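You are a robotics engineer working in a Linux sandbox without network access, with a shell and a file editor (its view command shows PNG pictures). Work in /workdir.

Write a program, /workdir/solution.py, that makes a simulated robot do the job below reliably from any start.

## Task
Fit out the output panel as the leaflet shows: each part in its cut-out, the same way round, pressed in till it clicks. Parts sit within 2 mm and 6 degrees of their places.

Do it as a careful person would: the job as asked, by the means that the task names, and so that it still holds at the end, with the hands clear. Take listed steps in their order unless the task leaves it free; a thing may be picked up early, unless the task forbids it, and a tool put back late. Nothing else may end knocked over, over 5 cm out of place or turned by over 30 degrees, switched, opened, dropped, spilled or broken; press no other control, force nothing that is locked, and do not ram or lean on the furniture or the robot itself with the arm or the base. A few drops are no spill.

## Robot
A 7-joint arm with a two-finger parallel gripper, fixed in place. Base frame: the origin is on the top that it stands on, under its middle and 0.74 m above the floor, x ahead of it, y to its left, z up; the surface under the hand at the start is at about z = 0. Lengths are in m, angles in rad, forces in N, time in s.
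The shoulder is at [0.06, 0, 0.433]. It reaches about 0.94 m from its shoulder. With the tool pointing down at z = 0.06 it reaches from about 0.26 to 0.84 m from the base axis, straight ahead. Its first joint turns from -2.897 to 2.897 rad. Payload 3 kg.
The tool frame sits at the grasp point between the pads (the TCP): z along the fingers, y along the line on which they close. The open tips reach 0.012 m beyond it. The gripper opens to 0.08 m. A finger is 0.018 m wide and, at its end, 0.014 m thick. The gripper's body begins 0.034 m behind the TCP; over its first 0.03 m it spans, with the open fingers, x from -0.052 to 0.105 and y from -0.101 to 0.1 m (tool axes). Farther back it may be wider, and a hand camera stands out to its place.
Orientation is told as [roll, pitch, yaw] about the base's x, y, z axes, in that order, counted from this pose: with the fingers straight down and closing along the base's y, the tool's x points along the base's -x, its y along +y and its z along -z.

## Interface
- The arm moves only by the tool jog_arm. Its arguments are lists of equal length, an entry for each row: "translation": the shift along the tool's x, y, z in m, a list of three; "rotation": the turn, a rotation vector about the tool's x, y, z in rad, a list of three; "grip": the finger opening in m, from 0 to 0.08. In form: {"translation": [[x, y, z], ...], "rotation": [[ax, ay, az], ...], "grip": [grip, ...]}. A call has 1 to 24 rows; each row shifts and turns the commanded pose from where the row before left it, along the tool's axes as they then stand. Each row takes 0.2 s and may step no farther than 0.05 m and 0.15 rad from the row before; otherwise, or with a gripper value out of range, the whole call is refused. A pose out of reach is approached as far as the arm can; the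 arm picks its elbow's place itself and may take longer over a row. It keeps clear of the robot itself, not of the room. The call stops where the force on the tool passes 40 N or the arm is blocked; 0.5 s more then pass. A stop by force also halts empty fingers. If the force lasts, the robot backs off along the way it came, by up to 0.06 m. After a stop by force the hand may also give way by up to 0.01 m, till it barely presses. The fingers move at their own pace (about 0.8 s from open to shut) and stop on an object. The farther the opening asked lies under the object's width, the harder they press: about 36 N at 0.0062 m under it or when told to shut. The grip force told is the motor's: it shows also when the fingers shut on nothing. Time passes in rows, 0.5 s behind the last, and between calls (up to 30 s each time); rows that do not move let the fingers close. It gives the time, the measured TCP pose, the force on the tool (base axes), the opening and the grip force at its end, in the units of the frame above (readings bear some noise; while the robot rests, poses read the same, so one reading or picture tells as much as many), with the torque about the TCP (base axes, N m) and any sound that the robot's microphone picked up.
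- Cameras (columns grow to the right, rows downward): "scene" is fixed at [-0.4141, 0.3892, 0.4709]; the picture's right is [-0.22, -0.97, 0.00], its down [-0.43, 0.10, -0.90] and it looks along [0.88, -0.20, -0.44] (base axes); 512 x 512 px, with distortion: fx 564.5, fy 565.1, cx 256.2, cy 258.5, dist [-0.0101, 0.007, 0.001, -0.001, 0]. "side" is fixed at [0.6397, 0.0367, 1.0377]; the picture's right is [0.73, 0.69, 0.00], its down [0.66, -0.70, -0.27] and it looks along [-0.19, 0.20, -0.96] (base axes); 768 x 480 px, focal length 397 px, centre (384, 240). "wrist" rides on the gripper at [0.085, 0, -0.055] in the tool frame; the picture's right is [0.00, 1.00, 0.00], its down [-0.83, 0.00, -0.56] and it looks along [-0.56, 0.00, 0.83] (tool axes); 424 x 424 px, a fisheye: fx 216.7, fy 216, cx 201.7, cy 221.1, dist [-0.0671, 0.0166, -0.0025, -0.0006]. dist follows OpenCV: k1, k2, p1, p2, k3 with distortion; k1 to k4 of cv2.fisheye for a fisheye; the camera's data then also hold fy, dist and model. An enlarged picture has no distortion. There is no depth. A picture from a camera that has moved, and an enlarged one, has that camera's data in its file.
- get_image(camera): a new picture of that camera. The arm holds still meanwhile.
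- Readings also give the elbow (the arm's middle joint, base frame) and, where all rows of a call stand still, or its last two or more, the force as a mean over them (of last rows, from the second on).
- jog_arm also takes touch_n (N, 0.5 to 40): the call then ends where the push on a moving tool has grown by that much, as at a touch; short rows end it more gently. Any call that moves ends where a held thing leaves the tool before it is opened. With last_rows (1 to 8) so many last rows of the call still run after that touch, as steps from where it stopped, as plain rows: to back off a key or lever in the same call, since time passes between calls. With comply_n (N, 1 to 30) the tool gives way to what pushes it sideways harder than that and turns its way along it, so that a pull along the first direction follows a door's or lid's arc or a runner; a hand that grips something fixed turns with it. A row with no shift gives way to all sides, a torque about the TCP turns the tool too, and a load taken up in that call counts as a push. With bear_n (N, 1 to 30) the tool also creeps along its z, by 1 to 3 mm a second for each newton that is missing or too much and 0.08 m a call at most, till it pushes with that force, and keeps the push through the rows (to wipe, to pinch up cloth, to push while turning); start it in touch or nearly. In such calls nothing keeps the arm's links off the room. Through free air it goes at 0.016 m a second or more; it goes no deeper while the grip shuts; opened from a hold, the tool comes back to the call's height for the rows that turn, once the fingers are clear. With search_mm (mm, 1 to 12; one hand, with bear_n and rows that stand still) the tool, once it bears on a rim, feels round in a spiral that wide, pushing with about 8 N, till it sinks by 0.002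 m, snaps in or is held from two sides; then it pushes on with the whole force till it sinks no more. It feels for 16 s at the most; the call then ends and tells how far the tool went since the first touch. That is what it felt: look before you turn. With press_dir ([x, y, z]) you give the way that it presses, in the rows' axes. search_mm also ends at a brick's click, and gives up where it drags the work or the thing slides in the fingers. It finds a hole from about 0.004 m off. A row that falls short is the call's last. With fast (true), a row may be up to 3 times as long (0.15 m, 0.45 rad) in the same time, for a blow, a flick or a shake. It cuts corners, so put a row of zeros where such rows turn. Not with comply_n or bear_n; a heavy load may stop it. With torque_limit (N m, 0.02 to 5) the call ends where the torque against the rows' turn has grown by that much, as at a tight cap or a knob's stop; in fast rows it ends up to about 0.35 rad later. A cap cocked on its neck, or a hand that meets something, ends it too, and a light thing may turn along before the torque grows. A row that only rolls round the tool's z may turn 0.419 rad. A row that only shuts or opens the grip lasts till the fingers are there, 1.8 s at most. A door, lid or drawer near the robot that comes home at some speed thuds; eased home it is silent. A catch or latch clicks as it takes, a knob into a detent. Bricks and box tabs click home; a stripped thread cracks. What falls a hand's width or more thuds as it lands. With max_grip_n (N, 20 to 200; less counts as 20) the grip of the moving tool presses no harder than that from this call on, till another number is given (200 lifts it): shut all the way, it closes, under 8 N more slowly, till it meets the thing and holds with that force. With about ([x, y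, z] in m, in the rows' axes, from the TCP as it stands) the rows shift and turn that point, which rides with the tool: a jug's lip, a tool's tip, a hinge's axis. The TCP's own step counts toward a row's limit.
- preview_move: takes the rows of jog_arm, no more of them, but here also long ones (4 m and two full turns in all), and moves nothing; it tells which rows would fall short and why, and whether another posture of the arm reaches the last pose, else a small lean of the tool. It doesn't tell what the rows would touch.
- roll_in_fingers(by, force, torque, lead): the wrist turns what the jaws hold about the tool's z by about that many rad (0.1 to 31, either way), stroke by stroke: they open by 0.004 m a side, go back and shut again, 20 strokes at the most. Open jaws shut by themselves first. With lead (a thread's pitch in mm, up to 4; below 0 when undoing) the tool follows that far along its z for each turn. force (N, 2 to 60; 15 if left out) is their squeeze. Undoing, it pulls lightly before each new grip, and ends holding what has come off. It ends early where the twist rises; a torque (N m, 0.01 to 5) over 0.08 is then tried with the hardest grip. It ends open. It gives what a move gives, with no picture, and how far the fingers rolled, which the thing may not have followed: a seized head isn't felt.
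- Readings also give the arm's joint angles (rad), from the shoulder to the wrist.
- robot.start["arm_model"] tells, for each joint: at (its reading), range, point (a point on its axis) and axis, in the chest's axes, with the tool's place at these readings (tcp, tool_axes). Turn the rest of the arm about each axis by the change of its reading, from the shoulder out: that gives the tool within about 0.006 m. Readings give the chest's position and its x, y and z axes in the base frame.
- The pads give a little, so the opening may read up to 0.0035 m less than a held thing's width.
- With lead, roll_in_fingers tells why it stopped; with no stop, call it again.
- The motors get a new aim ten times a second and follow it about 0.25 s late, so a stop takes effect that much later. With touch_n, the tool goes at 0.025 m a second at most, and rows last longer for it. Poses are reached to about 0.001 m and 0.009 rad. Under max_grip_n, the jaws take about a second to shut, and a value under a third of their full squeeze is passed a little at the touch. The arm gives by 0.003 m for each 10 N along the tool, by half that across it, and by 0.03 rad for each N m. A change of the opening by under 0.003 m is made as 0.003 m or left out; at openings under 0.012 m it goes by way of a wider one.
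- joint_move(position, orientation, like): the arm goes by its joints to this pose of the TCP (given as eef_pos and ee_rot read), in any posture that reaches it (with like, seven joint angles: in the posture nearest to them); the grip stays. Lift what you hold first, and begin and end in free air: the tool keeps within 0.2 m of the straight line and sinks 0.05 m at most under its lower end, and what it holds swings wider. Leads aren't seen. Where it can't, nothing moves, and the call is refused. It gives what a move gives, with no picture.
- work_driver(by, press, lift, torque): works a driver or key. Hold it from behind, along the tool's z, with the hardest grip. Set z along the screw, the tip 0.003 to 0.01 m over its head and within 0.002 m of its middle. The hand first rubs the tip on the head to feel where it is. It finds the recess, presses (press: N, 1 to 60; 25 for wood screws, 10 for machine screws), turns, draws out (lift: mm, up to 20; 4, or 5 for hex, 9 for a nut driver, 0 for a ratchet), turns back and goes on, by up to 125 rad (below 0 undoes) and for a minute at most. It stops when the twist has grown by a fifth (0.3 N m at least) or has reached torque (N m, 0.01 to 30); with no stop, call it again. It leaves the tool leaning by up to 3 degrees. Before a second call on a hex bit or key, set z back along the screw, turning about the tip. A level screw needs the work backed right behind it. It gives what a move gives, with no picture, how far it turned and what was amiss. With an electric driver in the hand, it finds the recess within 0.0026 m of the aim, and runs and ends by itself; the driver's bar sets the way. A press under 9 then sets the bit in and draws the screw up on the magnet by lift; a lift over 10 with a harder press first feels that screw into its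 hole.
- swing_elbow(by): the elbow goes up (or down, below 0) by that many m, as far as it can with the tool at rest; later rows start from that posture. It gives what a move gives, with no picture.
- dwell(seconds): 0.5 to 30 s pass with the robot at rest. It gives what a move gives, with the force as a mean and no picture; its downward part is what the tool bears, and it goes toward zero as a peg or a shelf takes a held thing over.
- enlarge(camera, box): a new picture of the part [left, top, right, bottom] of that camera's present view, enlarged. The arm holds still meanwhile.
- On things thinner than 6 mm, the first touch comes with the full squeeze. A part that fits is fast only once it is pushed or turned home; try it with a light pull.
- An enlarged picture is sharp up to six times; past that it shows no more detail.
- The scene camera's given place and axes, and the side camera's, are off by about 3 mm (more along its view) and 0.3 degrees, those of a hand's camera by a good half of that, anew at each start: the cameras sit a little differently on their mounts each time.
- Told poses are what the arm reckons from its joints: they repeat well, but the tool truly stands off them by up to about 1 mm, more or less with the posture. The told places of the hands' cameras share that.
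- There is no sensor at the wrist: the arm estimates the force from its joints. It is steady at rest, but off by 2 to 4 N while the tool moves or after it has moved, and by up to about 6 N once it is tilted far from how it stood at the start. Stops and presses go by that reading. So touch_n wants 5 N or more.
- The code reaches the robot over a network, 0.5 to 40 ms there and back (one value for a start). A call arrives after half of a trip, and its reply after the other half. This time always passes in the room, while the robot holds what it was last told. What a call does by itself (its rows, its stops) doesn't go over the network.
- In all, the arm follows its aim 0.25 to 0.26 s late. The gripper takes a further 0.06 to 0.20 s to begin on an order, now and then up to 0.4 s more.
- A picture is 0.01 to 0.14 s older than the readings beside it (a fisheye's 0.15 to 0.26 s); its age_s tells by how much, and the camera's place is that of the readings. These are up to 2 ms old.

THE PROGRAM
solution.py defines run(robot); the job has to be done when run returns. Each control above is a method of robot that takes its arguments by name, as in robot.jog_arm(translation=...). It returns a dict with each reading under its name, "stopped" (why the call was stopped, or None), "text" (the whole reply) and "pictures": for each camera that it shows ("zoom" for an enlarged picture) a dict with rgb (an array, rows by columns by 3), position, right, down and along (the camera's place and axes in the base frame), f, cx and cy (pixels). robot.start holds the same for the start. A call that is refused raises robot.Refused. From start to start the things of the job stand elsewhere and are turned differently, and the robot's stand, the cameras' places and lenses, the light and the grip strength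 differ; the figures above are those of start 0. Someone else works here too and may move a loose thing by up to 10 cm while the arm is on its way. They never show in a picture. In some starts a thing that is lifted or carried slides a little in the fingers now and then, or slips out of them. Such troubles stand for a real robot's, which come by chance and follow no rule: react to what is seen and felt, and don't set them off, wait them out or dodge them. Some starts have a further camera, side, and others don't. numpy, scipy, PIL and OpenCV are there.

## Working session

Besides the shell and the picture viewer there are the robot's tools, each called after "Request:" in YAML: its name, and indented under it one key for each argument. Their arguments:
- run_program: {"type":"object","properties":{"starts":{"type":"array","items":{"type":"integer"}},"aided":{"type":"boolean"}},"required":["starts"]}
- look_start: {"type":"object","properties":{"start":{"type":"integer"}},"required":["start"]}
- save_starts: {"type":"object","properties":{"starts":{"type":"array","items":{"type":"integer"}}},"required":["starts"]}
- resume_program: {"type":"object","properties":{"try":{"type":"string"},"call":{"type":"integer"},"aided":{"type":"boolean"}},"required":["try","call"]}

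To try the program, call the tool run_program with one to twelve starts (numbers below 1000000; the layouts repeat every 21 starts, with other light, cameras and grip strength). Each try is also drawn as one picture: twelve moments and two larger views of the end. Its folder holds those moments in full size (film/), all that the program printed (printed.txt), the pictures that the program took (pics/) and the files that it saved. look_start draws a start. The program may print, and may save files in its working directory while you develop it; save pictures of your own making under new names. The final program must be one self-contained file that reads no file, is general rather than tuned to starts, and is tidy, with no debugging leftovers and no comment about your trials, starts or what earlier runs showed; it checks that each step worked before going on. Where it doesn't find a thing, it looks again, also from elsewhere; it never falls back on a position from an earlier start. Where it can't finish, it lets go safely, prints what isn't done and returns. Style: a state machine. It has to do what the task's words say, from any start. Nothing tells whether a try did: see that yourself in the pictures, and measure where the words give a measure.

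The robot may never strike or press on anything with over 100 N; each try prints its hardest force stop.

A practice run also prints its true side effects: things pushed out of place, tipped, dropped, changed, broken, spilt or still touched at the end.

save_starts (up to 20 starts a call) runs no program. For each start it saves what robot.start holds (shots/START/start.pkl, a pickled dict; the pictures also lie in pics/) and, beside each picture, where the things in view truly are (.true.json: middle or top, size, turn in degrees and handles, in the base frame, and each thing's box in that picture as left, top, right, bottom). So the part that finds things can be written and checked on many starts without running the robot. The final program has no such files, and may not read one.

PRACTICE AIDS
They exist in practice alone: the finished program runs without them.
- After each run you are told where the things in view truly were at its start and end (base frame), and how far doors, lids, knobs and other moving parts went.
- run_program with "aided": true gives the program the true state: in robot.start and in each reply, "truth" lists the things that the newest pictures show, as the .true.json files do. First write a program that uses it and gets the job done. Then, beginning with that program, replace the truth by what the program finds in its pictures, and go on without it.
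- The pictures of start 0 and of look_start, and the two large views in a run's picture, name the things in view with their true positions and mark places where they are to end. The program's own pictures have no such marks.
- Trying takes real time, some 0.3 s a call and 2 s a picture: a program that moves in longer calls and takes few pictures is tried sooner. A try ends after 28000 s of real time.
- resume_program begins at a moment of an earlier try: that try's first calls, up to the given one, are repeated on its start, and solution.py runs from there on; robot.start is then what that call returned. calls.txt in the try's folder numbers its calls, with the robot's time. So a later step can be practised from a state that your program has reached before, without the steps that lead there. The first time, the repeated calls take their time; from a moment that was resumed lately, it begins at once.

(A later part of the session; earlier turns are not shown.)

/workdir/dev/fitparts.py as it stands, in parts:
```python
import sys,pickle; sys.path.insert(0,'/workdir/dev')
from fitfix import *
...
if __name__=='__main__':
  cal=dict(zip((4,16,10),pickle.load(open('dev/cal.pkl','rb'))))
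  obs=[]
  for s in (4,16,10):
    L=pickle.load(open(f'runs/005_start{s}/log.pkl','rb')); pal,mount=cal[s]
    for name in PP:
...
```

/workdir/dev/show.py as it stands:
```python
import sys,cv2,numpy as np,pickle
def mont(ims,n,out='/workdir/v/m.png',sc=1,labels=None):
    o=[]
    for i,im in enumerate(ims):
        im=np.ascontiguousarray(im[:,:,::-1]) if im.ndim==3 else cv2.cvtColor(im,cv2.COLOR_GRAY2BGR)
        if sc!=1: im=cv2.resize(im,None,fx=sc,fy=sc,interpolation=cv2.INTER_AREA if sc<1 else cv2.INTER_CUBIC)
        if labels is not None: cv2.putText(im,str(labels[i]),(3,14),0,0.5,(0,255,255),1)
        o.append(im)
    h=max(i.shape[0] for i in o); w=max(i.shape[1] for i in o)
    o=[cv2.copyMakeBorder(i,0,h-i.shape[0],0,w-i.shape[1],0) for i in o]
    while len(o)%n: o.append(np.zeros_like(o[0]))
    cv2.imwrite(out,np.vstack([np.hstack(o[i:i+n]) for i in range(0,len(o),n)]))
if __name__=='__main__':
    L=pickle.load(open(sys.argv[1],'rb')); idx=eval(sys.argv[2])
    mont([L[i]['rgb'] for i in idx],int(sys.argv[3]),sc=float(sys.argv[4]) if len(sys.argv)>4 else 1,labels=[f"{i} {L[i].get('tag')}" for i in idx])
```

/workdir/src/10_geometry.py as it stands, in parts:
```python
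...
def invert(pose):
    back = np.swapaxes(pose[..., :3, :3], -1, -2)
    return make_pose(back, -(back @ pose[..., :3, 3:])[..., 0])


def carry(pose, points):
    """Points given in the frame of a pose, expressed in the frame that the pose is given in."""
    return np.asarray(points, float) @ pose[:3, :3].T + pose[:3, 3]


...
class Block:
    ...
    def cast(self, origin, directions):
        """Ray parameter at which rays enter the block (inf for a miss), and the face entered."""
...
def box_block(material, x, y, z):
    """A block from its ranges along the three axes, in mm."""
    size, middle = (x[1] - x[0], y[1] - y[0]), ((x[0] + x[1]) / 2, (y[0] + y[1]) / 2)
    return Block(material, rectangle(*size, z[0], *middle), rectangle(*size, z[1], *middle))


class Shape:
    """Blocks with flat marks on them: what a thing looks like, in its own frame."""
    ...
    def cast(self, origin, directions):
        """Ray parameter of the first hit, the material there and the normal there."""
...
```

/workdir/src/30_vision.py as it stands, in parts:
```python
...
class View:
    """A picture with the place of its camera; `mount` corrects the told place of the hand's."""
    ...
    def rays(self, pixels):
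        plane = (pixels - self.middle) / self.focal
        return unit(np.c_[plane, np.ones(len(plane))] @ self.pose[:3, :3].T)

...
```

Request:
run_program:
  starts: [4]
  aided: true

```text
start 4: the program ran to its end; ended at 86 s after 77 calls; force stops 0; side effects: none; picture: runs/006_start4/film.png
truly, at the start (base frame, m): mains outlet middle [0.296, -0.054, 0.028], turned -67.0 degrees; mains outlet middle [0.283, 0.064, 0.028], turned -45.0 degrees; volt meter middle [0.815, -0.278, 0.014], turned -115.0 degrees; charging module middle [0.736, -0.162, 0.024], turned -82.0 degrees; rocker switch middle [0.735, -0.247, 0.031], turned -45.0 degrees; reset breaker middle [0.582, -0.224, 0.024], turned -134.0 degrees; pilot lamp middle [0.585, -0.364, 0.008], turned -126.0 degrees; output panel middle [0.491, -0.081, 0.042], turned -45.0 degrees; output panel pallet middle [0.491, -0.081, 0.023], turned -45.0 degrees
truly, at the end (base frame, m): mains outlet middle [0.427, -0.019, 0.038], turned -45.0 degrees; mains outlet middle [0.283, 0.064, 0.028], turned -45.0 degrees; volt meter middle [0.815, -0.278, 0.014], turned -115.0 degrees; charging module middle [0.736, -0.162, 0.024], turned -82.0 degrees; rocker switch middle [0.573, -0.134, 0.056], turned -45.0 degrees; reset breaker middle [0.582, -0.224, 0.024], turned -134.0 degrees; pilot lamp middle [0.585, -0.364, 0.008], turned -126.0 degrees; output panel middle [0.492, -0.082, 0.042], turned -45.0 degrees; output panel pallet middle [0.491, -0.081, 0.023], turned -45.0 degrees; panel leaflet middle [0.734, 0.06, 0.133], turned -44.0 degrees
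```

```bash
cd /workdir; d=$(ls -d runs/* | tail -1); cut -c1-260 $d/log.txt; python3 dev/show.py $d/log.pkl "range(len(L))" 5 0.85
```

```text
swing 3.2 [0.2963, -0.0533, 0.1258] err [ 0.3  0.7 -0.2] [-0.001 -0.002  0.005] F [2.3, -1.0, -1.3] op 0.08 0.1 {}
    real 1.86 maxdq 1.82 like [-0.0507  0.2717  0.1715  2.8619  1.8225 -0.0473 -0.5388] got-like [-0.0083  0.0043  0.0085 -0.0079  0.0315 -0.0047 -0.0372]
line 4.6 [0.2961, -0.0541, 0.0454] err [ 0.1 -0.1 -0.6] [-0.002 -0.001 -0.004] F [1.4, -0.5, -0.4] op 0.0601 0.0 {}
line 6.1 [0.296, -0.0541, 0.0458] err [ 0.  -0.1 -0.2] [-0.001 -0.003 -0.004] F [1.6, -0.6, -0.7] op 0.0451 26.3 {'mean force': [1.65, -0.62, -0.74]}
line 7.5 [0.296, -0.0537, 0.1262] err [0.  0.3 0.2] [-0.003 -0.001 -0.004] F [1.2, -1.4, -2.0] op 0.0451 26.8 {}
[([0.296, -0.053, 0.108], -67.0, 0), ([0.283, 0.064, 0.028], -45.0, 0)]
swing 11.1 [0.4261, -0.0193, 0.1197] err [-0.3 -0.  -0.3] [-0.004  0.001  0.001] F [1.9, -1.0, -2.1] op 0.0451 26.5 {}
    real 2.65 maxdq 1.32 like [ 0.1901  0.3341 -0.1158  2.7455  0.5345  0.0744  0.3328] got-like [-0.0051 -0.0011  0.0008  0.0035 -0.0335 -0.0044  0.0282]
line 12.4 [0.4267, -0.019, 0.0839] err [ 0.3  0.3 -0.1] [-0.004  0.001 -0.001] F [1.0, -1.7, 1.1] op 0.0451 26.8 {}
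[([0.426, -0.019, 0.066], -45.0, 0), ([0.283, 0.064, 0.028], -45.0, 0)]
line 16.2 [0.4265, -0.0194, 0.0632] err [ 0.1 -0.1  0.2] [-0.004  0.001 -0.001] F [1.2, -0.8, 0.8] op 0.0451 26.7 {}
[([0.426, -0.019, 0.045], -45.0, 0), ([0.283, 0.064, 0.028], -45.0, 0)]
line 17.6 [0.4265, -0.0195, 0.0631] err [ 0.1 -0.2  0.1] [-0.004  0.001 -0.001] F [1.2, -0.8, 1.1] op 0.0563 0.1 {'mean force': [1.19, -0.81, 1.04]}
[([0.426, -0.019, 0.039], -45.0, 0), ([0.283, 0.064, 0.028], -45.0, 0)]
line 18.4 [0.4261, -0.0194, 0.0997] err [-0.3 -0.1 -0.3] [-0.004  0.001 -0.001] F [0.3, 1.1, 0.0] op 0.0563 0.1 {}
line 19.9 [0.427, -0.0191, 0.0982] err [0.6 0.2 0.2] [-0.004  0.001 -0.001] F [1.1, 1.1, -0.5] op 0.0143 0.1 {'mean force': [1.05, 1.05, -0.48]}
line 20.7 [0.4262, -0.0184, 0.0779] err [-0.2  0.9 -0.1] [-0.004  0.001 -0.001] F [-1.3, -0.6, 0.5] op 0.0 3.7 {}
pre 20.7 [0.4262, -0.0184, 0.0779] err [-0.2  0.9 -0.1] [-0.004  0.001 -0.001] F [-1.3, -0.6, 0.5] op 0.0 3.7 {}
line 24.0 [0.4269, -0.0195, 0.0647] err [ 0.5 -0.2 11.7] [-0.004  0.001 -0.001] F [0.8, -0.9, 0.2] op 0.0 4.2 {'stopped': "stopped in row 13: the force on the tool changed by as much as was asked; the commanded pose now lies on the row's line, as far along as 
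time_s: 24.0
eef_pos: [0.4269, -0.0195, 0.0647]
ee_rot: [-0.003, -0.002, -0.786]
wrist_force: [0.8, -0.9, 0.2]
wrist_torque: [0.06, 0.04, -0.16]
opening: 0.0
grasp_force: 4.2
joint angles: [-0.005, 0.546, 0.072, 2.665, 0.546, -0.079, 0.297]
elbow: [0.2951, 0.0049, 0.66]
joints allow a turn about the tool's z of: [2.443, -5.411]
chest position: [0.0001, 0.0, 0.4328]
chest axes: [[1.0, 0.0, 0.0001], [0.0, 1.0, 0.0], [-0.0001, 0.0, 1.0]]
heard: snap
stopped in row 13: the force on the tool changed by as much as was asked; the commanded pose now lies on the row's line, as far along as the tool got
after 25.1 [0.4268, -0.0195, 0.0646] err [-0.1  0.  -0.1] [0. 0. 0.] F [-0.4, -0.7, 0.6] op 0.0 4.5 {'mean force': [-0.3, -0.64, 1.02]}
line 27.0 [0.4257, -0.0191, 0.1477] err [-0.7  0.2 -0.3] [ 0.003 -0.003  0.002] F [0.5, -0.1, -3.0] op 0.08 0.0 {'mean force': [0.36, -0.13, -2.71]}
[([0.426, -0.019, 0.038], -45.0, 0), ([0.283, 0.064, 0.028], -45.0, 0)]
swing 30.0 [0.7348, -0.247, 0.1242] err [-0.2  0.   0.2] [ 0.001  0.004 -0.002] F [1.2, 0.6, -0.9] op 0.08 0.1 {}
    real 1.62 maxdq 1.36 like [-0.3508  0.9485  0.      1.426  -0.      0.7672  0.4346] got-like [ 0.0108  0.0005 -0.012  -0.002   0.016   0.0058 -0.0066]
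line 31.3 [0.735, -0.247, 0.044] err [0. 0. 0.] [ 0.     0.003 -0.002] F [0.1, -0.4, 0.7] op 0.0399 0.1 {}
line 32.5 [0.7346, -0.2469, 0.0443] err [-0.4  0.1  0.3] [ 0.001  0.004 -0.002] F [-0.1, -0.1, -0.3] op 0.0309 27.6 {'mean force': [0.48, 0.14, 0.41]}
line 34.0 [0.7346, -0.2467, 0.1238] err [-0.4  0.3 -0.2] [ 0.     0.    -0.002] F [0.9, -1.2, -2.1] op 0.0309 27.5 {}
[([0.736, -0.247, 0.111], -45.0, 0)]
swing 37.1 [0.5752, -0.1371, 0.1179] err [-0.4  0.3 -0.1] [ 0.     0.    -0.002] F [2.3, -0.4, -1.5] op 0.0309 27.8 {}
    real 1.94 maxdq 0.81 like [-0.2603  0.5565  0.      2.2366 -0.      0.3485  0.5251] got-like [ 0.0283  0.0005 -0.023   0.0014  0.033  -0.0015 -0.0211]
line 38.4 [0.5756, -0.1378, 0.0814] err [-0.  -0.4 -0.6] [ 0.     0.    -0.002] F [0.4, 0.1, -1.1] op 0.0309 27.3 {}
[([0.577, -0.138, 0.069], -45.0, 0)]
line 41.1 [0.5762, -0.1375, 0.0775] err [ 0.6 -0.1 14.5] [ 0.     0.    -0.002] F [-1.2, -1.5, -0.3] op 0.0309 27.6 {'stopped': "stopped in row 6: the force on the tool changed by as much as was asked; the commanded pose now lies on the row's line, as far alon
[([0.577, -0.138, 0.064], -45.0, 0)]
line 42.5 [0.5762, -0.1375, 0.0774] err [ 0.   0.  -0.1] [0. 0. 0.] F [-1.1, -1.6, -0.9] op 0.042 0.0 {'mean force': [-1.08, -1.57, -0.86]}
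[([0.572, -0.134, 0.056], -45.0, 46)]
line 43.3 [0.5748, -0.1376, 0.1081] err [-0.8 -0.2  0.1] [-0.001 -0.001 -0.002] F [2.2, -1.4, -1.7] op 0.042 0.0 {}
line 44.9 [0.5742, -0.1366, 0.1035] err [-0.7  0.1 -0.5] [ 0.     0.    -0.002] F [1.6, -0.8, -0.3] op 0.0 0.1 {'mean force': [1.68, -0.86, -0.36]}
line 45.8 [0.574, -0.1373, 0.0845] err [-0.9 -0.6  0.5] [-0.001  0.001 -0.002] F [1.0, -0.9, 1.0] op 0.0 0.2 {}
pre 45.8 [0.574, -0.1373, 0.0845] err [-0.9 -0.6  0.5] [-0.001  0.001 -0.002] F [1.0, -0.9, 1.0] op 0.0 0.2 {}
line 47.7 [0.5741, -0.1372, 0.0843] err [-0.8 -0.5 25.3] [ 0.     0.    -0.002] F [0.1, -2.3, 1.7] op 0.0 0.1 {'stopped': "stopped in row 7: the force on the tool changed by as much as was asked; the commanded pose now lies on the row's line, as far along as t
time_s: 47.7
eef_pos: [0.5741, -0.1372, 0.0843]
ee_rot: [0.0, 0.0, -0.787]
wrist_force: [0.1, -2.3, 1.7]
wrist_torque: [0.11, 0.16, 0.12]
opening: 0.0
grasp_force: 0.1
joint angles: [-0.232, 0.644, -0.023, 2.208, 0.045, 0.291, 0.494]
elbow: [0.309, -0.0611, 0.636]
joints allow a turn about the tool's z of: [2.269, -4.887]
chest position: [0.0001, 0.0, 0.4328]
chest axes: [[1.0, 0.0, 0.0], [0.0, 1.0, 0.0], [0.0, 0.0, 1.0]]
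stopped in row 7: the force on the tool changed by as much as was asked; the commanded pose now lies on the row's line, as far along as the tool got
after 48.7 [0.5741, -0.1372, 0.0843] err [0. 0. 0.] [0. 0. 0.] F [0.4, -2.4, 0.1] op 0.0 0.0 {'mean force': [0.48, -2.44, 0.47]}
line 50.5 [0.575, -0.1363, 0.1538] err [ 0.1  0.4 -0.2] [ 0.001 -0.001  0.004] F [0.2, -1.3, -0.5] op 0.08 0.1 {'mean force': [-0.3, -1.02, -1.07]}
[([0.573, -0.134, 0.056], -45.0, 50)]
[[ 0.5019 -0.0823  0.861   0.57  ]
 [ 0.8649  0.0424 -0.5002 -0.3557]
 [ 0.0047  0.9957  0.0925  0.0057]
 [ 0.      0.      0.      1.    ]]
329.8469682405592
[[-0.6114  0.5023  0.6114  0.5907]
 [ 0.3552  0.8647 -0.3552 -0.3677]
 [-0.7071  0.     -0.7071  0.0145]
 [ 0.      0.      0.      1.    ]]
swing 54.7 [0.5907, -0.3676, 0.1143] err [-0.   0.1 -0.2] [0.002 0.    0.002] F [0.2, 1.0, -1.6] op 0.08 0.1 {}
    real 2.38 maxdq 2.59 like [ 0.094   0.9393 -0.6529  1.8848  2.5608  0.4257 -2.1029] got-like [ 0.032   0.0187 -0.0311  0.0052 -0.0148  0.0163  0.0439]
line 55.8 [0.5911, -0.3671, 0.0541] err [ 0.4  0.6 -0.4] [-0.002  0.001  0.001] F [-0.2, 0.1, -0.7] op 0.0521 0.0 {}
line 57.7 [0.5914, -0.368, 0.0329] err [ 0.7 -0.3 18.4] [-0.002  0.004 -0.001] F [0.3, -0.3, 0.3] op 0.0311 0.1 {'stopped': "stopped in row 6: the force on the tool changed by as much as was asked; the commanded pose now lies on the row's line, as far along as
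line 59.2 [0.5913, -0.3679, 0.0328] err [-0.1  0.1 -0.1] [0. 0. 0.] F [0.3, -0.9, -1.0] op 0.0 23.9 {'mean force': [0.34, -0.89, -0.97]}
line 60.8 [0.5896, -0.3669, 0.1144] err [-1.1  0.8 -0.1] [ 0.001 -0.005 -0.001] F [0.5, -1.2, -3.1] op 0.0 24.0 {}
[([0.585, -0.364, 0.008], -126.0, 85)]
line 62.8 [0.59, -0.3681, 0.1161] err [-1.1 -0.  -0.3] [ 0.    -0.007 -0.001] F [0.5, -1.0, -2.7] op 0.0 23.4 {}
line 63.7 [0.5903, -0.3691, 0.115] err [-0.8  0.2 -0.6] [ 0.    -0.007 -0.001] F [0.8, -0.6, -1.7] op 0.0 23.3 {}
line 64.7 [0.5931, -0.3648, 0.1129] err [-1.6  0.1  0.5] [-0.001 -0.006 -0.004] F [0.4, -1.1, -1.1] op 0.0 24.0 {}
line 65.6 [0.586, -0.3696, 0.1144] err [-0.9 -0.  -0.2] [ 0.001 -0.006 -0.001] F [0.7, 0.0, -3.5] op 0.0 23.8 {}
line 66.5 [0.5828, -0.3679, 0.1108] err [-1.   0.5  0. ] [ 0.    -0.005 -0.002] F [1.1, -1.2, -0.7] op 0.0 23.8 {}
line 67.5 [0.5876, -0.369, 0.1138] err [-0.9  0.3  0.2] [ 0.    -0.007 -0.002] F [-1.6, -1.3, -1.2] op 0.0 24.2 {}
line 68.4 [0.5908, -0.3641, 0.1138] err [-1.2  0.5 -0.3] [ 0.    -0.007 -0.001] F [0.4, -0.7, -3.1] op 0.0 23.5 {}
line 69.4 [0.5934, -0.3695, 0.1154] err [-1.4  0.2 -0.2] [ 0.    -0.007 -0.001] F [-0.5, 0.1, -1.8] op 0.0 23.6 {}
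line 70.3 [0.593, -0.3676, 0.1123] err [-0.5 -0.2  0. ] [ 0.    -0.007 -0.001] F [0.2, -0.3, -1.6] op 0.0 24.0 {}
line 71.2 [0.5874, -0.3686, 0.1154] err [-0.6  0.5  0.2] [ 0.    -0.007 -0.001] F [0.3, -0.5, -2.1] op 0.0 23.8 {}
line 72.0 [0.5898, -0.3681, 0.1196] err [-0.9 -0.4  0.1] [-0.001 -0.006 -0.003] F [0.2, 0.1, -3.2] op 0.0 23.6 {}
line 73.1 [0.5899, -0.3668, 0.1141] err [-0.8  0.9 -0.4] [ 0.    -0.007 -0.001] F [0.1, -2.1, -2.4] op 0.0 23.4 {}
[ 0.136  0.962 -0.693  1.899  2.564  0.452 -2.065]
line 73.9 [0.5899, -0.3677, 0.1192] err [-1.  -0.  -0.3] [-0.001 -0.006 -0.003] F [0.7, 0.6, -3.1] op 0.0 23.7 {}
line 75.0 [0.5902, -0.3675, 0.1137] err [-0.7  0.2 -0.8] [ 0.    -0.007 -0.001] F [0.0, -0.2, -1.1] op 0.0 23.6 {}
[ 0.136  0.965 -0.695  1.895  2.562  0.454 -2.061]
line 75.8 [0.5902, -0.3673, 0.1191] err [-0.9  0.4 -0.4] [-0.001 -0.006 -0.003] F [-0.5, 0.0, -1.4] op 0.0 23.4 {}
line 76.9 [0.5904, -0.3676, 0.1136] err [-0.7  0.1 -0.9] [ 0.    -0.007 -0.001] F [0.9, -1.1, 0.3] op 0.0 23.3 {}
[ 0.138  0.965 -0.696  1.895  2.562  0.454 -2.059]
line 77.6 [0.5901, -0.3674, 0.1195] err [-1.2  0.3 -0. ] [-0.001 -0.006 -0.003] F [-1.0, 0.2, -2.6] op 0.0 23.1 {}
line 78.8 [0.5907, -0.3674, 0.1138] err [-0.6  0.3 -0.7] [ 0.    -0.007 -0.001] F [-0.6, 1.0, -1.3] op 0.0 23.7 {}
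[ 0.14   0.967 -0.696  1.895  2.56   0.454 -2.056]
line 79.5 [0.5902, -0.3673, 0.1194] err [-1.3  0.4 -0.1] [ 0.    -0.007 -0.001] F [0.7, -0.2, -3.4] op 0.0 23.6 {}
line 80.7 [0.5907, -0.3674, 0.1135] err [-0.8  0.3 -1. ] [ 0.    -0.007 -0.001] F [0.3, 0.6, -0.8] op 0.0 23.6 {}
[ 0.14   0.969 -0.698  1.895  2.562  0.456 -2.054]
line 81.4 [0.5902, -0.3674, 0.1189] err [-1.5  0.3 -0.6] [ 0.    -0.007 -0.001] F [1.2, -0.4, -2.1] op 0.0 23.7 {}
line 82.5 [0.5908, -0.3675, 0.1142] err [-0.9  0.2 -0.3] [ 0.    -0.007 -0.001] F [1.3, 0.2, -1.4] op 0.0 23.7 {}
[ 0.141  0.969 -0.7    1.895  2.56   0.456 -2.054]
line 83.3 [0.5911, -0.3673, 0.1194] err [-0.8  0.4 -0.1] [-0.001 -0.006 -0.004] F [-0.9, 0.5, -2.6] op 0.0 23.4 {}
line 84.4 [0.5913, -0.3676, 0.1141] err [-0.6  0.1 -0.4] [ 0.    -0.007 -0.001] F [0.5, 1.1, -0.5] op 0.0 23.3 {}
[ 0.126  0.96  -0.684  1.89   2.562  0.447 -2.07 ]
line 85.2 [0.5911, -0.3676, 0.1183] err [-1.   0.1 -1.2] [ 0.    -0.004 -0.003] F [1.2, -0.6, -1.4] op 0.0 23.4 {}
line 86.3 [0.5916, -0.3677, 0.1135] err [-0.5 -0.  -1. ] [ 0.    -0.007 -0.001] F [0.9, 0.1, -0.7] op 0.0 23.6 {}
[ 0.127  0.963 -0.686  1.888  2.562  0.447 -2.068]
```

View /workdir/v/m.png

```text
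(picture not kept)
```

```bash
cd /workdir; ls src dev runs; cat > dev/t3.py <<'EOF'
import sys,pickle; sys.path.insert(0,'/workdir/dev')
from fitparts import *
np.set_printoptions(suppress=True,precision=0,linewidth=170)
cal=dict(zip((4,16,10),pickle.load(open('dev/cal.pkl','rb'))))
FX=Shape([box_block(0,(-680,680),(-400,400),(-20,0)),box_block(1,(-340,340),(-120,120),(0,14)),box_block(2,(-140,140),(-66,66),(14,45)),box_block(2,(-290,-210),(-85,85),(14,22)),box_block(2,(190,322),(-90,90),(14,22)),box_block(3,(-128,128),(-54,54),(44,48))],spacing=0.1)
for s in (4,16,10):
    L=pickle.load(open(f'runs/005_start{s}/log.pkl','rb')); pal,mount=cal[s]; print(s)
    for p in L[15::4]:
        if p['cam']!='wrist': continue
        v=View(p,mount); px=np.mgrid[4:424:6,4:424:6].reshape(2,-1).T; back=invert(pal)
        d,m,n=FX.cast(carry(back,v.eye),v.rays(px)@back[:3,:3].T); c=v.rgb[px[:,1],px[:,0]]
        print(str(p['tag']).ljust(26),[np.median(c[(m==k)&(n[:,2]>.9)],0) if ((m==k)&(n[:,2]>.9)).sum()>200 else '-' for k in range(4)].__repr__().replace('array',''))
EOF
python3 dev/t3.py
```

```text
dev:
__pycache__
cal.pkl
fitfix.py
fitparts.py
ortho.py
poses.pkl
show.py
t1.py
t2.py
x2.py
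xlib.py

runs:
003_start4
004_start4
005_start10
005_start16
005_start4
006_start4

src:
00_head.py
10_geometry.py
30_vision.py
40_arm.py
4
leaf                       [([51., 73., 69.]), ([78., 86., 92.]), ([121.,  93.,  63.]), '-']
('panel', 0)               ['-', '-', '-', ([125., 126., 130.])]
('panel', 2)               ['-', ([ 97., 108., 120.]), ([155., 119.,  75.]), ([122., 122., 126.])]
('panel', 3)               ['-', '-', '-', ([127., 128., 132.])]
('panel', 5)               ['-', '-', ([121.,  92.,  60.]), ([143., 145., 149.])]
('volt meter', 0)          [([54., 56., 58.]), ([ 97., 106., 116.]), '-', '-']
('charging module', 0)     [([49., 67., 63.]), ([52., 66., 79.]), ([131.,  97.,  60.]), '-']
('rocker switch', 0)       ['-', ([68., 74., 81.]), ([115.,  83.,  52.]), '-']
('reset breaker', 0)       ['-', ([53., 58., 63.]), ([127.,  96.,  60.]), '-']
('pilot lamp', 0)          [([52., 76., 71.]), ([ 91., 102., 114.]), '-', '-']
16
leaf                       [([51., 75., 69.]), ([65., 72., 76.]), ([119.,  94.,  64.]), '-']
('panel', 0)               ['-', '-', '-', ([123., 128., 131.])]
('panel', 2)               ['-', '-', ([108.,  84.,  51.]), ([103., 107., 109.])]
('panel', 3)               ['-', '-', '-', ([127., 131., 135.])]
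('panel', 5)               ['-', '-', ([113.,  88.,  56.]), ([133., 137., 141.])]
('mains outlet', 0)        [([148., 150., 147.]), ([59., 68., 76.]), ([109.,  84.,  53.]), '-']
('volt meter', 0)          ['-', ([56., 63., 68.]), ([92., 72., 45.]), '-']
('charging module', 0)     [([48., 71., 66.]), ([ 94., 108., 119.]), '-', '-']
('rocker switch', 0)       [([51., 66., 64.]), ([ 97., 111., 123.]), '-', '-']
('reset breaker', 0)       [([43., 62., 58.]), ([63., 72., 79.]), ([119.,  93.,  58.]), '-']
('pilot lamp', 0)          ['-', ([58., 66., 72.]), ([118.,  91.,  56.]), '-']
10
leaf                       [([59., 81., 70.]), ([86., 90., 87.]), ([142., 107.,  67.]), '-']
('panel', 0)               ['-', '-', '-', ([152., 151., 145.])]
('panel', 2)               ['-', '-', ([175., 133.,  76.]), ([132., 131., 125.])]
('panel', 3)               ['-', '-', '-', ([153., 152., 146.])]
('panel', 5)               ['-', '-', ([163., 123.,  74.]), ([181., 181., 176.])]
('mains outlet', 0)        [([207., 201., 185.]), ([79., 86., 87.]), ([138., 103.,  60.]), '-']
('volt meter', 0)          [([ 86., 102.,  91.]), ([100., 108., 109.]), '-', '-']
('charging module', 0)     [([68., 92., 80.]), ([ 82.,  98., 102.]), ([177., 132.,  77.]), '-']
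('rocker switch', 0)       [([73., 96., 84.]), ([107., 116., 117.]), '-', '-']
('reset breaker', 0)       [([72., 99., 85.]), ([126., 136., 138.]), '-', '-']
('pilot lamp', 0)          ['-', ([66., 72., 70.]), ([173., 128.,  74.]), '-']
```

```bash
cd /workdir && ls -la . src dev && cat src/00_head.py src/10_geometry.py
```

```text
.:
total 44
drwxr-xr-x  9 agent agent 4096 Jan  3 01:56 .
drwxr-xr-x 22 root  root  4096 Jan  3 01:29 ..
drwxr-xr-x  3 agent agent 4096 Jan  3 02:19 dev
-rw-r--r--  1 agent agent  585 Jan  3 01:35 mont.py
drwxr-xr-x  2 agent agent 4096 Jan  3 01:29 pics
drwxr-xr-x  8 agent agent 4096 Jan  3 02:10 runs
drwxr-xr-x 42 agent agent 4096 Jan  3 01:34 shots
-rw-r--r--  1 agent agent 2925 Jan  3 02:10 solution.py
drwxr-xr-x  2 agent agent 4096 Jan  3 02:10 src
drwxr-xr-x  3 agent agent 4096 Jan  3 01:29 start0
drwxr-xr-x  2 agent agent 4096 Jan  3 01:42 v

dev:
total 64
drwxr-xr-x 3 agent agent 4096 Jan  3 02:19 .
drwxr-xr-x 9 agent agent 4096 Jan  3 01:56 ..
drwxr-xr-x 2 agent agent 4096 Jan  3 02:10 __pycache__
-rw-r--r-- 1 agent agent 1088 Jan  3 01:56 cal.pkl
-rw-r--r-- 1 agent agent 4823 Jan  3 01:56 fitfix.py
-rw-r--r-- 1 agent agent 5858 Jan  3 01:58 fitparts.py
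-rw-r--r-- 1 agent agent 1575 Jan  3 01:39 ortho.py
-rw-r--r-- 1 agent agent 3023 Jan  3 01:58 poses.pkl
-rw-r--r-- 1 agent agent  960 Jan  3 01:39 show.py
-rw-r--r-- 1 agent agent  528 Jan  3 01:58 t1.py
-rw-r--r-- 1 agent agent 1854 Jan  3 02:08 t2.py
-rw-r--r-- 1 agent agent  990 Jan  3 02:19 t3.py
-rw-r--r-- 1 agent agent 2906 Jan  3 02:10 x2.py
-rw-r--r-- 1 agent agent 3117 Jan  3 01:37 xlib.py

src:
total 40
drwxr-xr-x 2 agent agent 4096 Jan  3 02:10 .
drwxr-xr-x 9 agent agent 4096 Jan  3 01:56 ..
-rw-r--r-- 1 agent agent  393 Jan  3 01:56 00_head.py
-rw-r--r-- 1 agent agent 9077 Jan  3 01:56 10_geometry.py
-rw-r--r-- 1 agent agent 6860 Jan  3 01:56 30_vision.py
-rw-r--r-- 1 agent agent 8151 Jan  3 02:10 40_arm.py
"""Fits out the output panel: finds the spilled parts, stands each one up, sets it into its
cut-out in the leaflet's order and presses it home.

Lengths are in m unless a name or a table says mm.  Poses are 4 x 4 matrices.
"""
from dataclasses import dataclass, field

import cv2
import numpy as np
from scipy.spatial.transform import Rotation

MM = 1e-3
DEG = np.pi / 180
X, Y, Z = np.eye(3)
# ---------------------------------------------------------------------------------------------
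# Geometry
# ---------------------------------------------------------------------------------------------

def turn(vector):
    """Rotation matrix (or matrices) of a rotation vector."""
    return Rotation.from_rotvec(np.array(vector, float)).as_matrix()


def turn_vector(matrix):
    return Rotation.from_matrix(matrix).as_rotvec()


def make_pose(rotation=np.eye(3), position=(0, 0, 0)):
    rotation, position = np.asarray(rotation, float), np.asarray(position, float)
    pose = np.zeros(np.broadcast_shapes(rotation.shape[:-2], position.shape[:-1]) + (4, 4))
    pose[..., :3, :3], pose[..., :3, 3], pose[..., 3, 3] = rotation, position, 1
    return pose


def shift(position):
    return make_pose(position=position)


def invert(pose):
    back = np.swapaxes(pose[..., :3, :3], -1, -2)
    return make_pose(back, -(back @ pose[..., :3, 3:])[..., 0])


def carry(pose, points):
    """Points given in the frame of a pose, expressed in the frame that the pose is given in."""
    return np.asarray(points, float) @ pose[:3, :3].T + pose[:3, 3]


def unit(vector):
    vector = np.asarray(vector, float)
    return vector / np.maximum(np.linalg.norm(vector, axis=-1, keepdims=True), 1e-12)


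def length(vector):
    return np.linalg.norm(vector, axis=-1)


def angle_between(a, b):
    return np.arccos(np.clip(np.sum(unit(a) * unit(b), -1), -1, 1))


def align(a, b):
    """The smallest rotation that takes direction a to direction b."""
    axis = np.cross(a, b)
    if length(axis) < 1e-9:
        axis = np.cross(a, X if abs(unit(a)[0]) < 0.9 else Y)
    return turn(unit(axis) * angle_between(a, b))


def pose_gap(a, b):
    """Distance and angle between two poses."""
    return length(a[:3, 3] - b[:3, 3]), length(turn_vector(a[:3, :3].T @ b[:3, :3]))


def sphere_points(count):
    index = np.arange(count) + 0.5
    height, azimuth = 1 - 2 * index / count, index * np.pi * (1 + 5 ** 0.5)
    radius = np.sqrt(1 - height ** 2)
    return np.c_[radius * np.cos(azimuth), radius * np.sin(azimuth), height]


def rectangle(width, depth, z, x=0.0, y=0.0):
    """Corners in m, counter-clockwise, from measures in mm; z may hold one height per corner."""
    corners = np.array([[-1, -1], [1, -1], [1, 1], [-1, 1]]) * [width / 2, depth / 2] + [x, y]
    return np.c_[corners, np.broadcast_to(z, 4)] * MM


def circle(diameter, z, x=0.0, y=0.0, sides=24):
    """Corners in m, counter-clockwise, from measures in mm."""
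    a = np.arange(sides) * 2 * np.pi / sides
    return np.c_[x + diameter / 2 * np.cos(a), y + diameter / 2 * np.sin(a), np.full(sides, z)] * MM


@dataclass
class Edges:
    """Straight edges with the normals of the two faces that meet in each.

    An edge shows as an outline where just one face is turned to the camera; a crease also shows
    where both are.
    """
    start: np.ndarray
    end: np.ndarray
    face_a: np.ndarray
    face_b: np.ndarray
    crease: np.ndarray

    @staticmethod
    def join(items):
        return Edges(*(np.concatenate([getattr(e, name) for e in items])
                       for name in ('start', 'end', 'face_a', 'face_b', 'crease')))

    @staticmethod
    def loop(ring, face_a, face_b, crease):
        return Edges(ring, np.roll(ring, -1, 0), np.broadcast_to(face_a, ring.shape),
                     np.broadcast_to(face_b, ring.shape), np.full(len(ring), crease))

    @staticmethod
    def printed(ring):
        """The border of a flat mark on a face."""
        normal = unit(np.cross(ring[1] - ring[0], ring[2] - ring[1]))
        return Edges.loop(ring, normal, normal, True)

    @staticmethod
    def opening(ring, depth):
        """The upper and lower rim of a cut-out in a level sheet."""
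        wall = unit(np.cross(Z, np.roll(ring, -1, 0) - ring))
        return Edges.join([Edges.loop(ring, Z, wall, False),
                           Edges.loop(ring - depth * Z, -Z, wall, False)])


class Block:
    """A convex solid through a stack of rings, all of one material."""

    def __init__(self, material, *rings):
        self.material = material
        rings = np.array(rings)
        self.corners = rings.reshape(-1, 3)
        low, high = rings[:-1], rings[1:]
        sides = unit(np.cross(np.roll(high, -1, 1) - low, high - np.roll(low, -1, 1)))
        bottom, top = (unit(np.cross(r[1] - r[0], r[2] - r[1])) for r in (rings[0], rings[-1]))
        self.normals = np.vstack([-bottom, sides.reshape(-1, 3), top])
        self.offsets = (self.normals @ self.corners.T).max(1)
        bands = [np.broadcast_to(-bottom, rings[0].shape), *sides, np.broadcast_to(top, rings[0].shape)]
        edges = [Edges.loop(ring, bands[i], bands[i + 1], False) for i, ring in enumerate(rings)]
        edges += [Edges(a, b, side, np.roll(side, 1, 0), np.zeros(len(a), bool))
                  for a, b, side in zip(low, high, sides)]
        self.edges = Edges.join(edges)
        self.edges.crease = angle_between(self.edges.face_a, self.edges.face_b) > 58 * DEG

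    def cast(self, origin, directions):
        """Ray parameter at which rays enter the block (inf for a miss), and the face entered."""
        slope = directions @ self.normals.T
        slope[np.abs(slope) < 1e-12] = 1e-12
        t = (self.offsets - origin @ self.normals.T) / slope
        entering = np.where(slope < 0, t, -np.inf)
        face = entering.argmax(1)
        enter, leave = entering.max(1), np.where(slope > 0, t, np.inf).min(1)
        return np.where((enter < leave) & (leave > 0), enter, np.inf), face


def box_block(material, x, y, z):
    """A block from its ranges along the three axes, in mm."""
    size, middle = (x[1] - x[0], y[1] - y[0]), ((x[0] + x[1]) / 2, (y[0] + y[1]) / 2)
    return Block(material, rectangle(*size, z[0], *middle), rectangle(*size, z[1], *middle))


class Shape:
    """Blocks with flat marks on them: what a thing looks like, in its own frame."""

    def __init__(self, blocks, marks=(), edges=None, spacing=1.5 * MM):
        self.blocks = blocks
        self.marks = marks
        if edges is None:
            edges = [b.edges for b in blocks] + [Edges.printed(ring) for _, ring in marks]
        self.edges = Edges.join(edges)
        self.corners = np.vstack([b.corners for b in blocks])
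        spans = self.edges.end - self.edges.start
        counts = np.round(length(spans) / spacing).astype(int)
        self.sample_edge = np.repeat(np.arange(len(counts)), counts)
        self.sample_share = np.concatenate([(np.arange(n) + 0.5) / n for n in counts if n])
        self.samples = (self.edges.start[self.sample_edge]
                        + spans[self.sample_edge] * self.sample_share[:, None])
        self.tangents = unit(spans[self.sample_edge])

    def cast(self, origin, directions):
        """Ray parameter of the first hit, the material there and the normal there."""
        depth = np.full(len(directions), np.inf)
        material = np.full(len(directions), -1)
        normal = np.zeros((len(directions), 3))
        for block in self.blocks:
            t, face = block.cast(origin, directions)
            nearer = t < depth
            depth[nearer], material[nearer] = t[nearer], block.material
            normal[nearer] = block.normals[face[nearer]]
        hit = np.flatnonzero(np.isfinite(depth))
        points = (origin + directions * np.where(np.isfinite(depth), depth, 0)[:, None])[hit]
        for mark, ring in self.marks:
            up = unit(np.cross(ring[1] - ring[0], ring[2] - ring[1]))
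            inward = np.cross(up, np.roll(ring, -1, 0) - ring)
            inside = (points @ inward.T > np.sum(ring * inward, 1)).all(1)
            material[hit[inside & (np.abs((points - ring[0]) @ up) < 0.5 * MM)]] = mark
        return depth, material, normal

    def hides(self, eye, points, slack=0.3 * MM):
        """Which points the shape hides from an eye, all in the shape's frame."""
        rays = points - eye
        limit = 1 - slack / length(rays)
        hidden = np.zeros(len(points), bool)
        for block in self.blocks:
            slope = rays @ block.normals.T
            slope[np.abs(slope) < 1e-12] = 1e-12
            t = (block.offsets - 0.05 * MM - block.normals @ eye) / slope
            enter = np.where(slope < 0, t, -np.inf).max(1)
            leave = np.where(slope > 0, t, np.inf).min(1)
            hidden |= (enter < leave) & (leave > 0) & (enter < limit)
        return hidden

    def visible_samples(self, eye):
        """Indices of the edge samples that an eye sees, in the shape's frame."""
        sight = unit(eye - self.samples)
        facing_a = np.sum(self.edges.face_a[self.sample_edge] * sight, 1)
        facing_b = np.sum(self.edges.face_b[self.sample_edge] * sight, 1)
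        outline = (facing_a > 0) != (facing_b > 0)
        crease = self.edges.crease[self.sample_edge] & (np.minimum(facing_a, facing_b) > 0.15)
        index = np.flatnonzero((outline | crease) & (np.abs(np.sum(self.tangents * sight, 1)) < 0.95))
        return index[~self.hides(eye, self.samples[index])]
```

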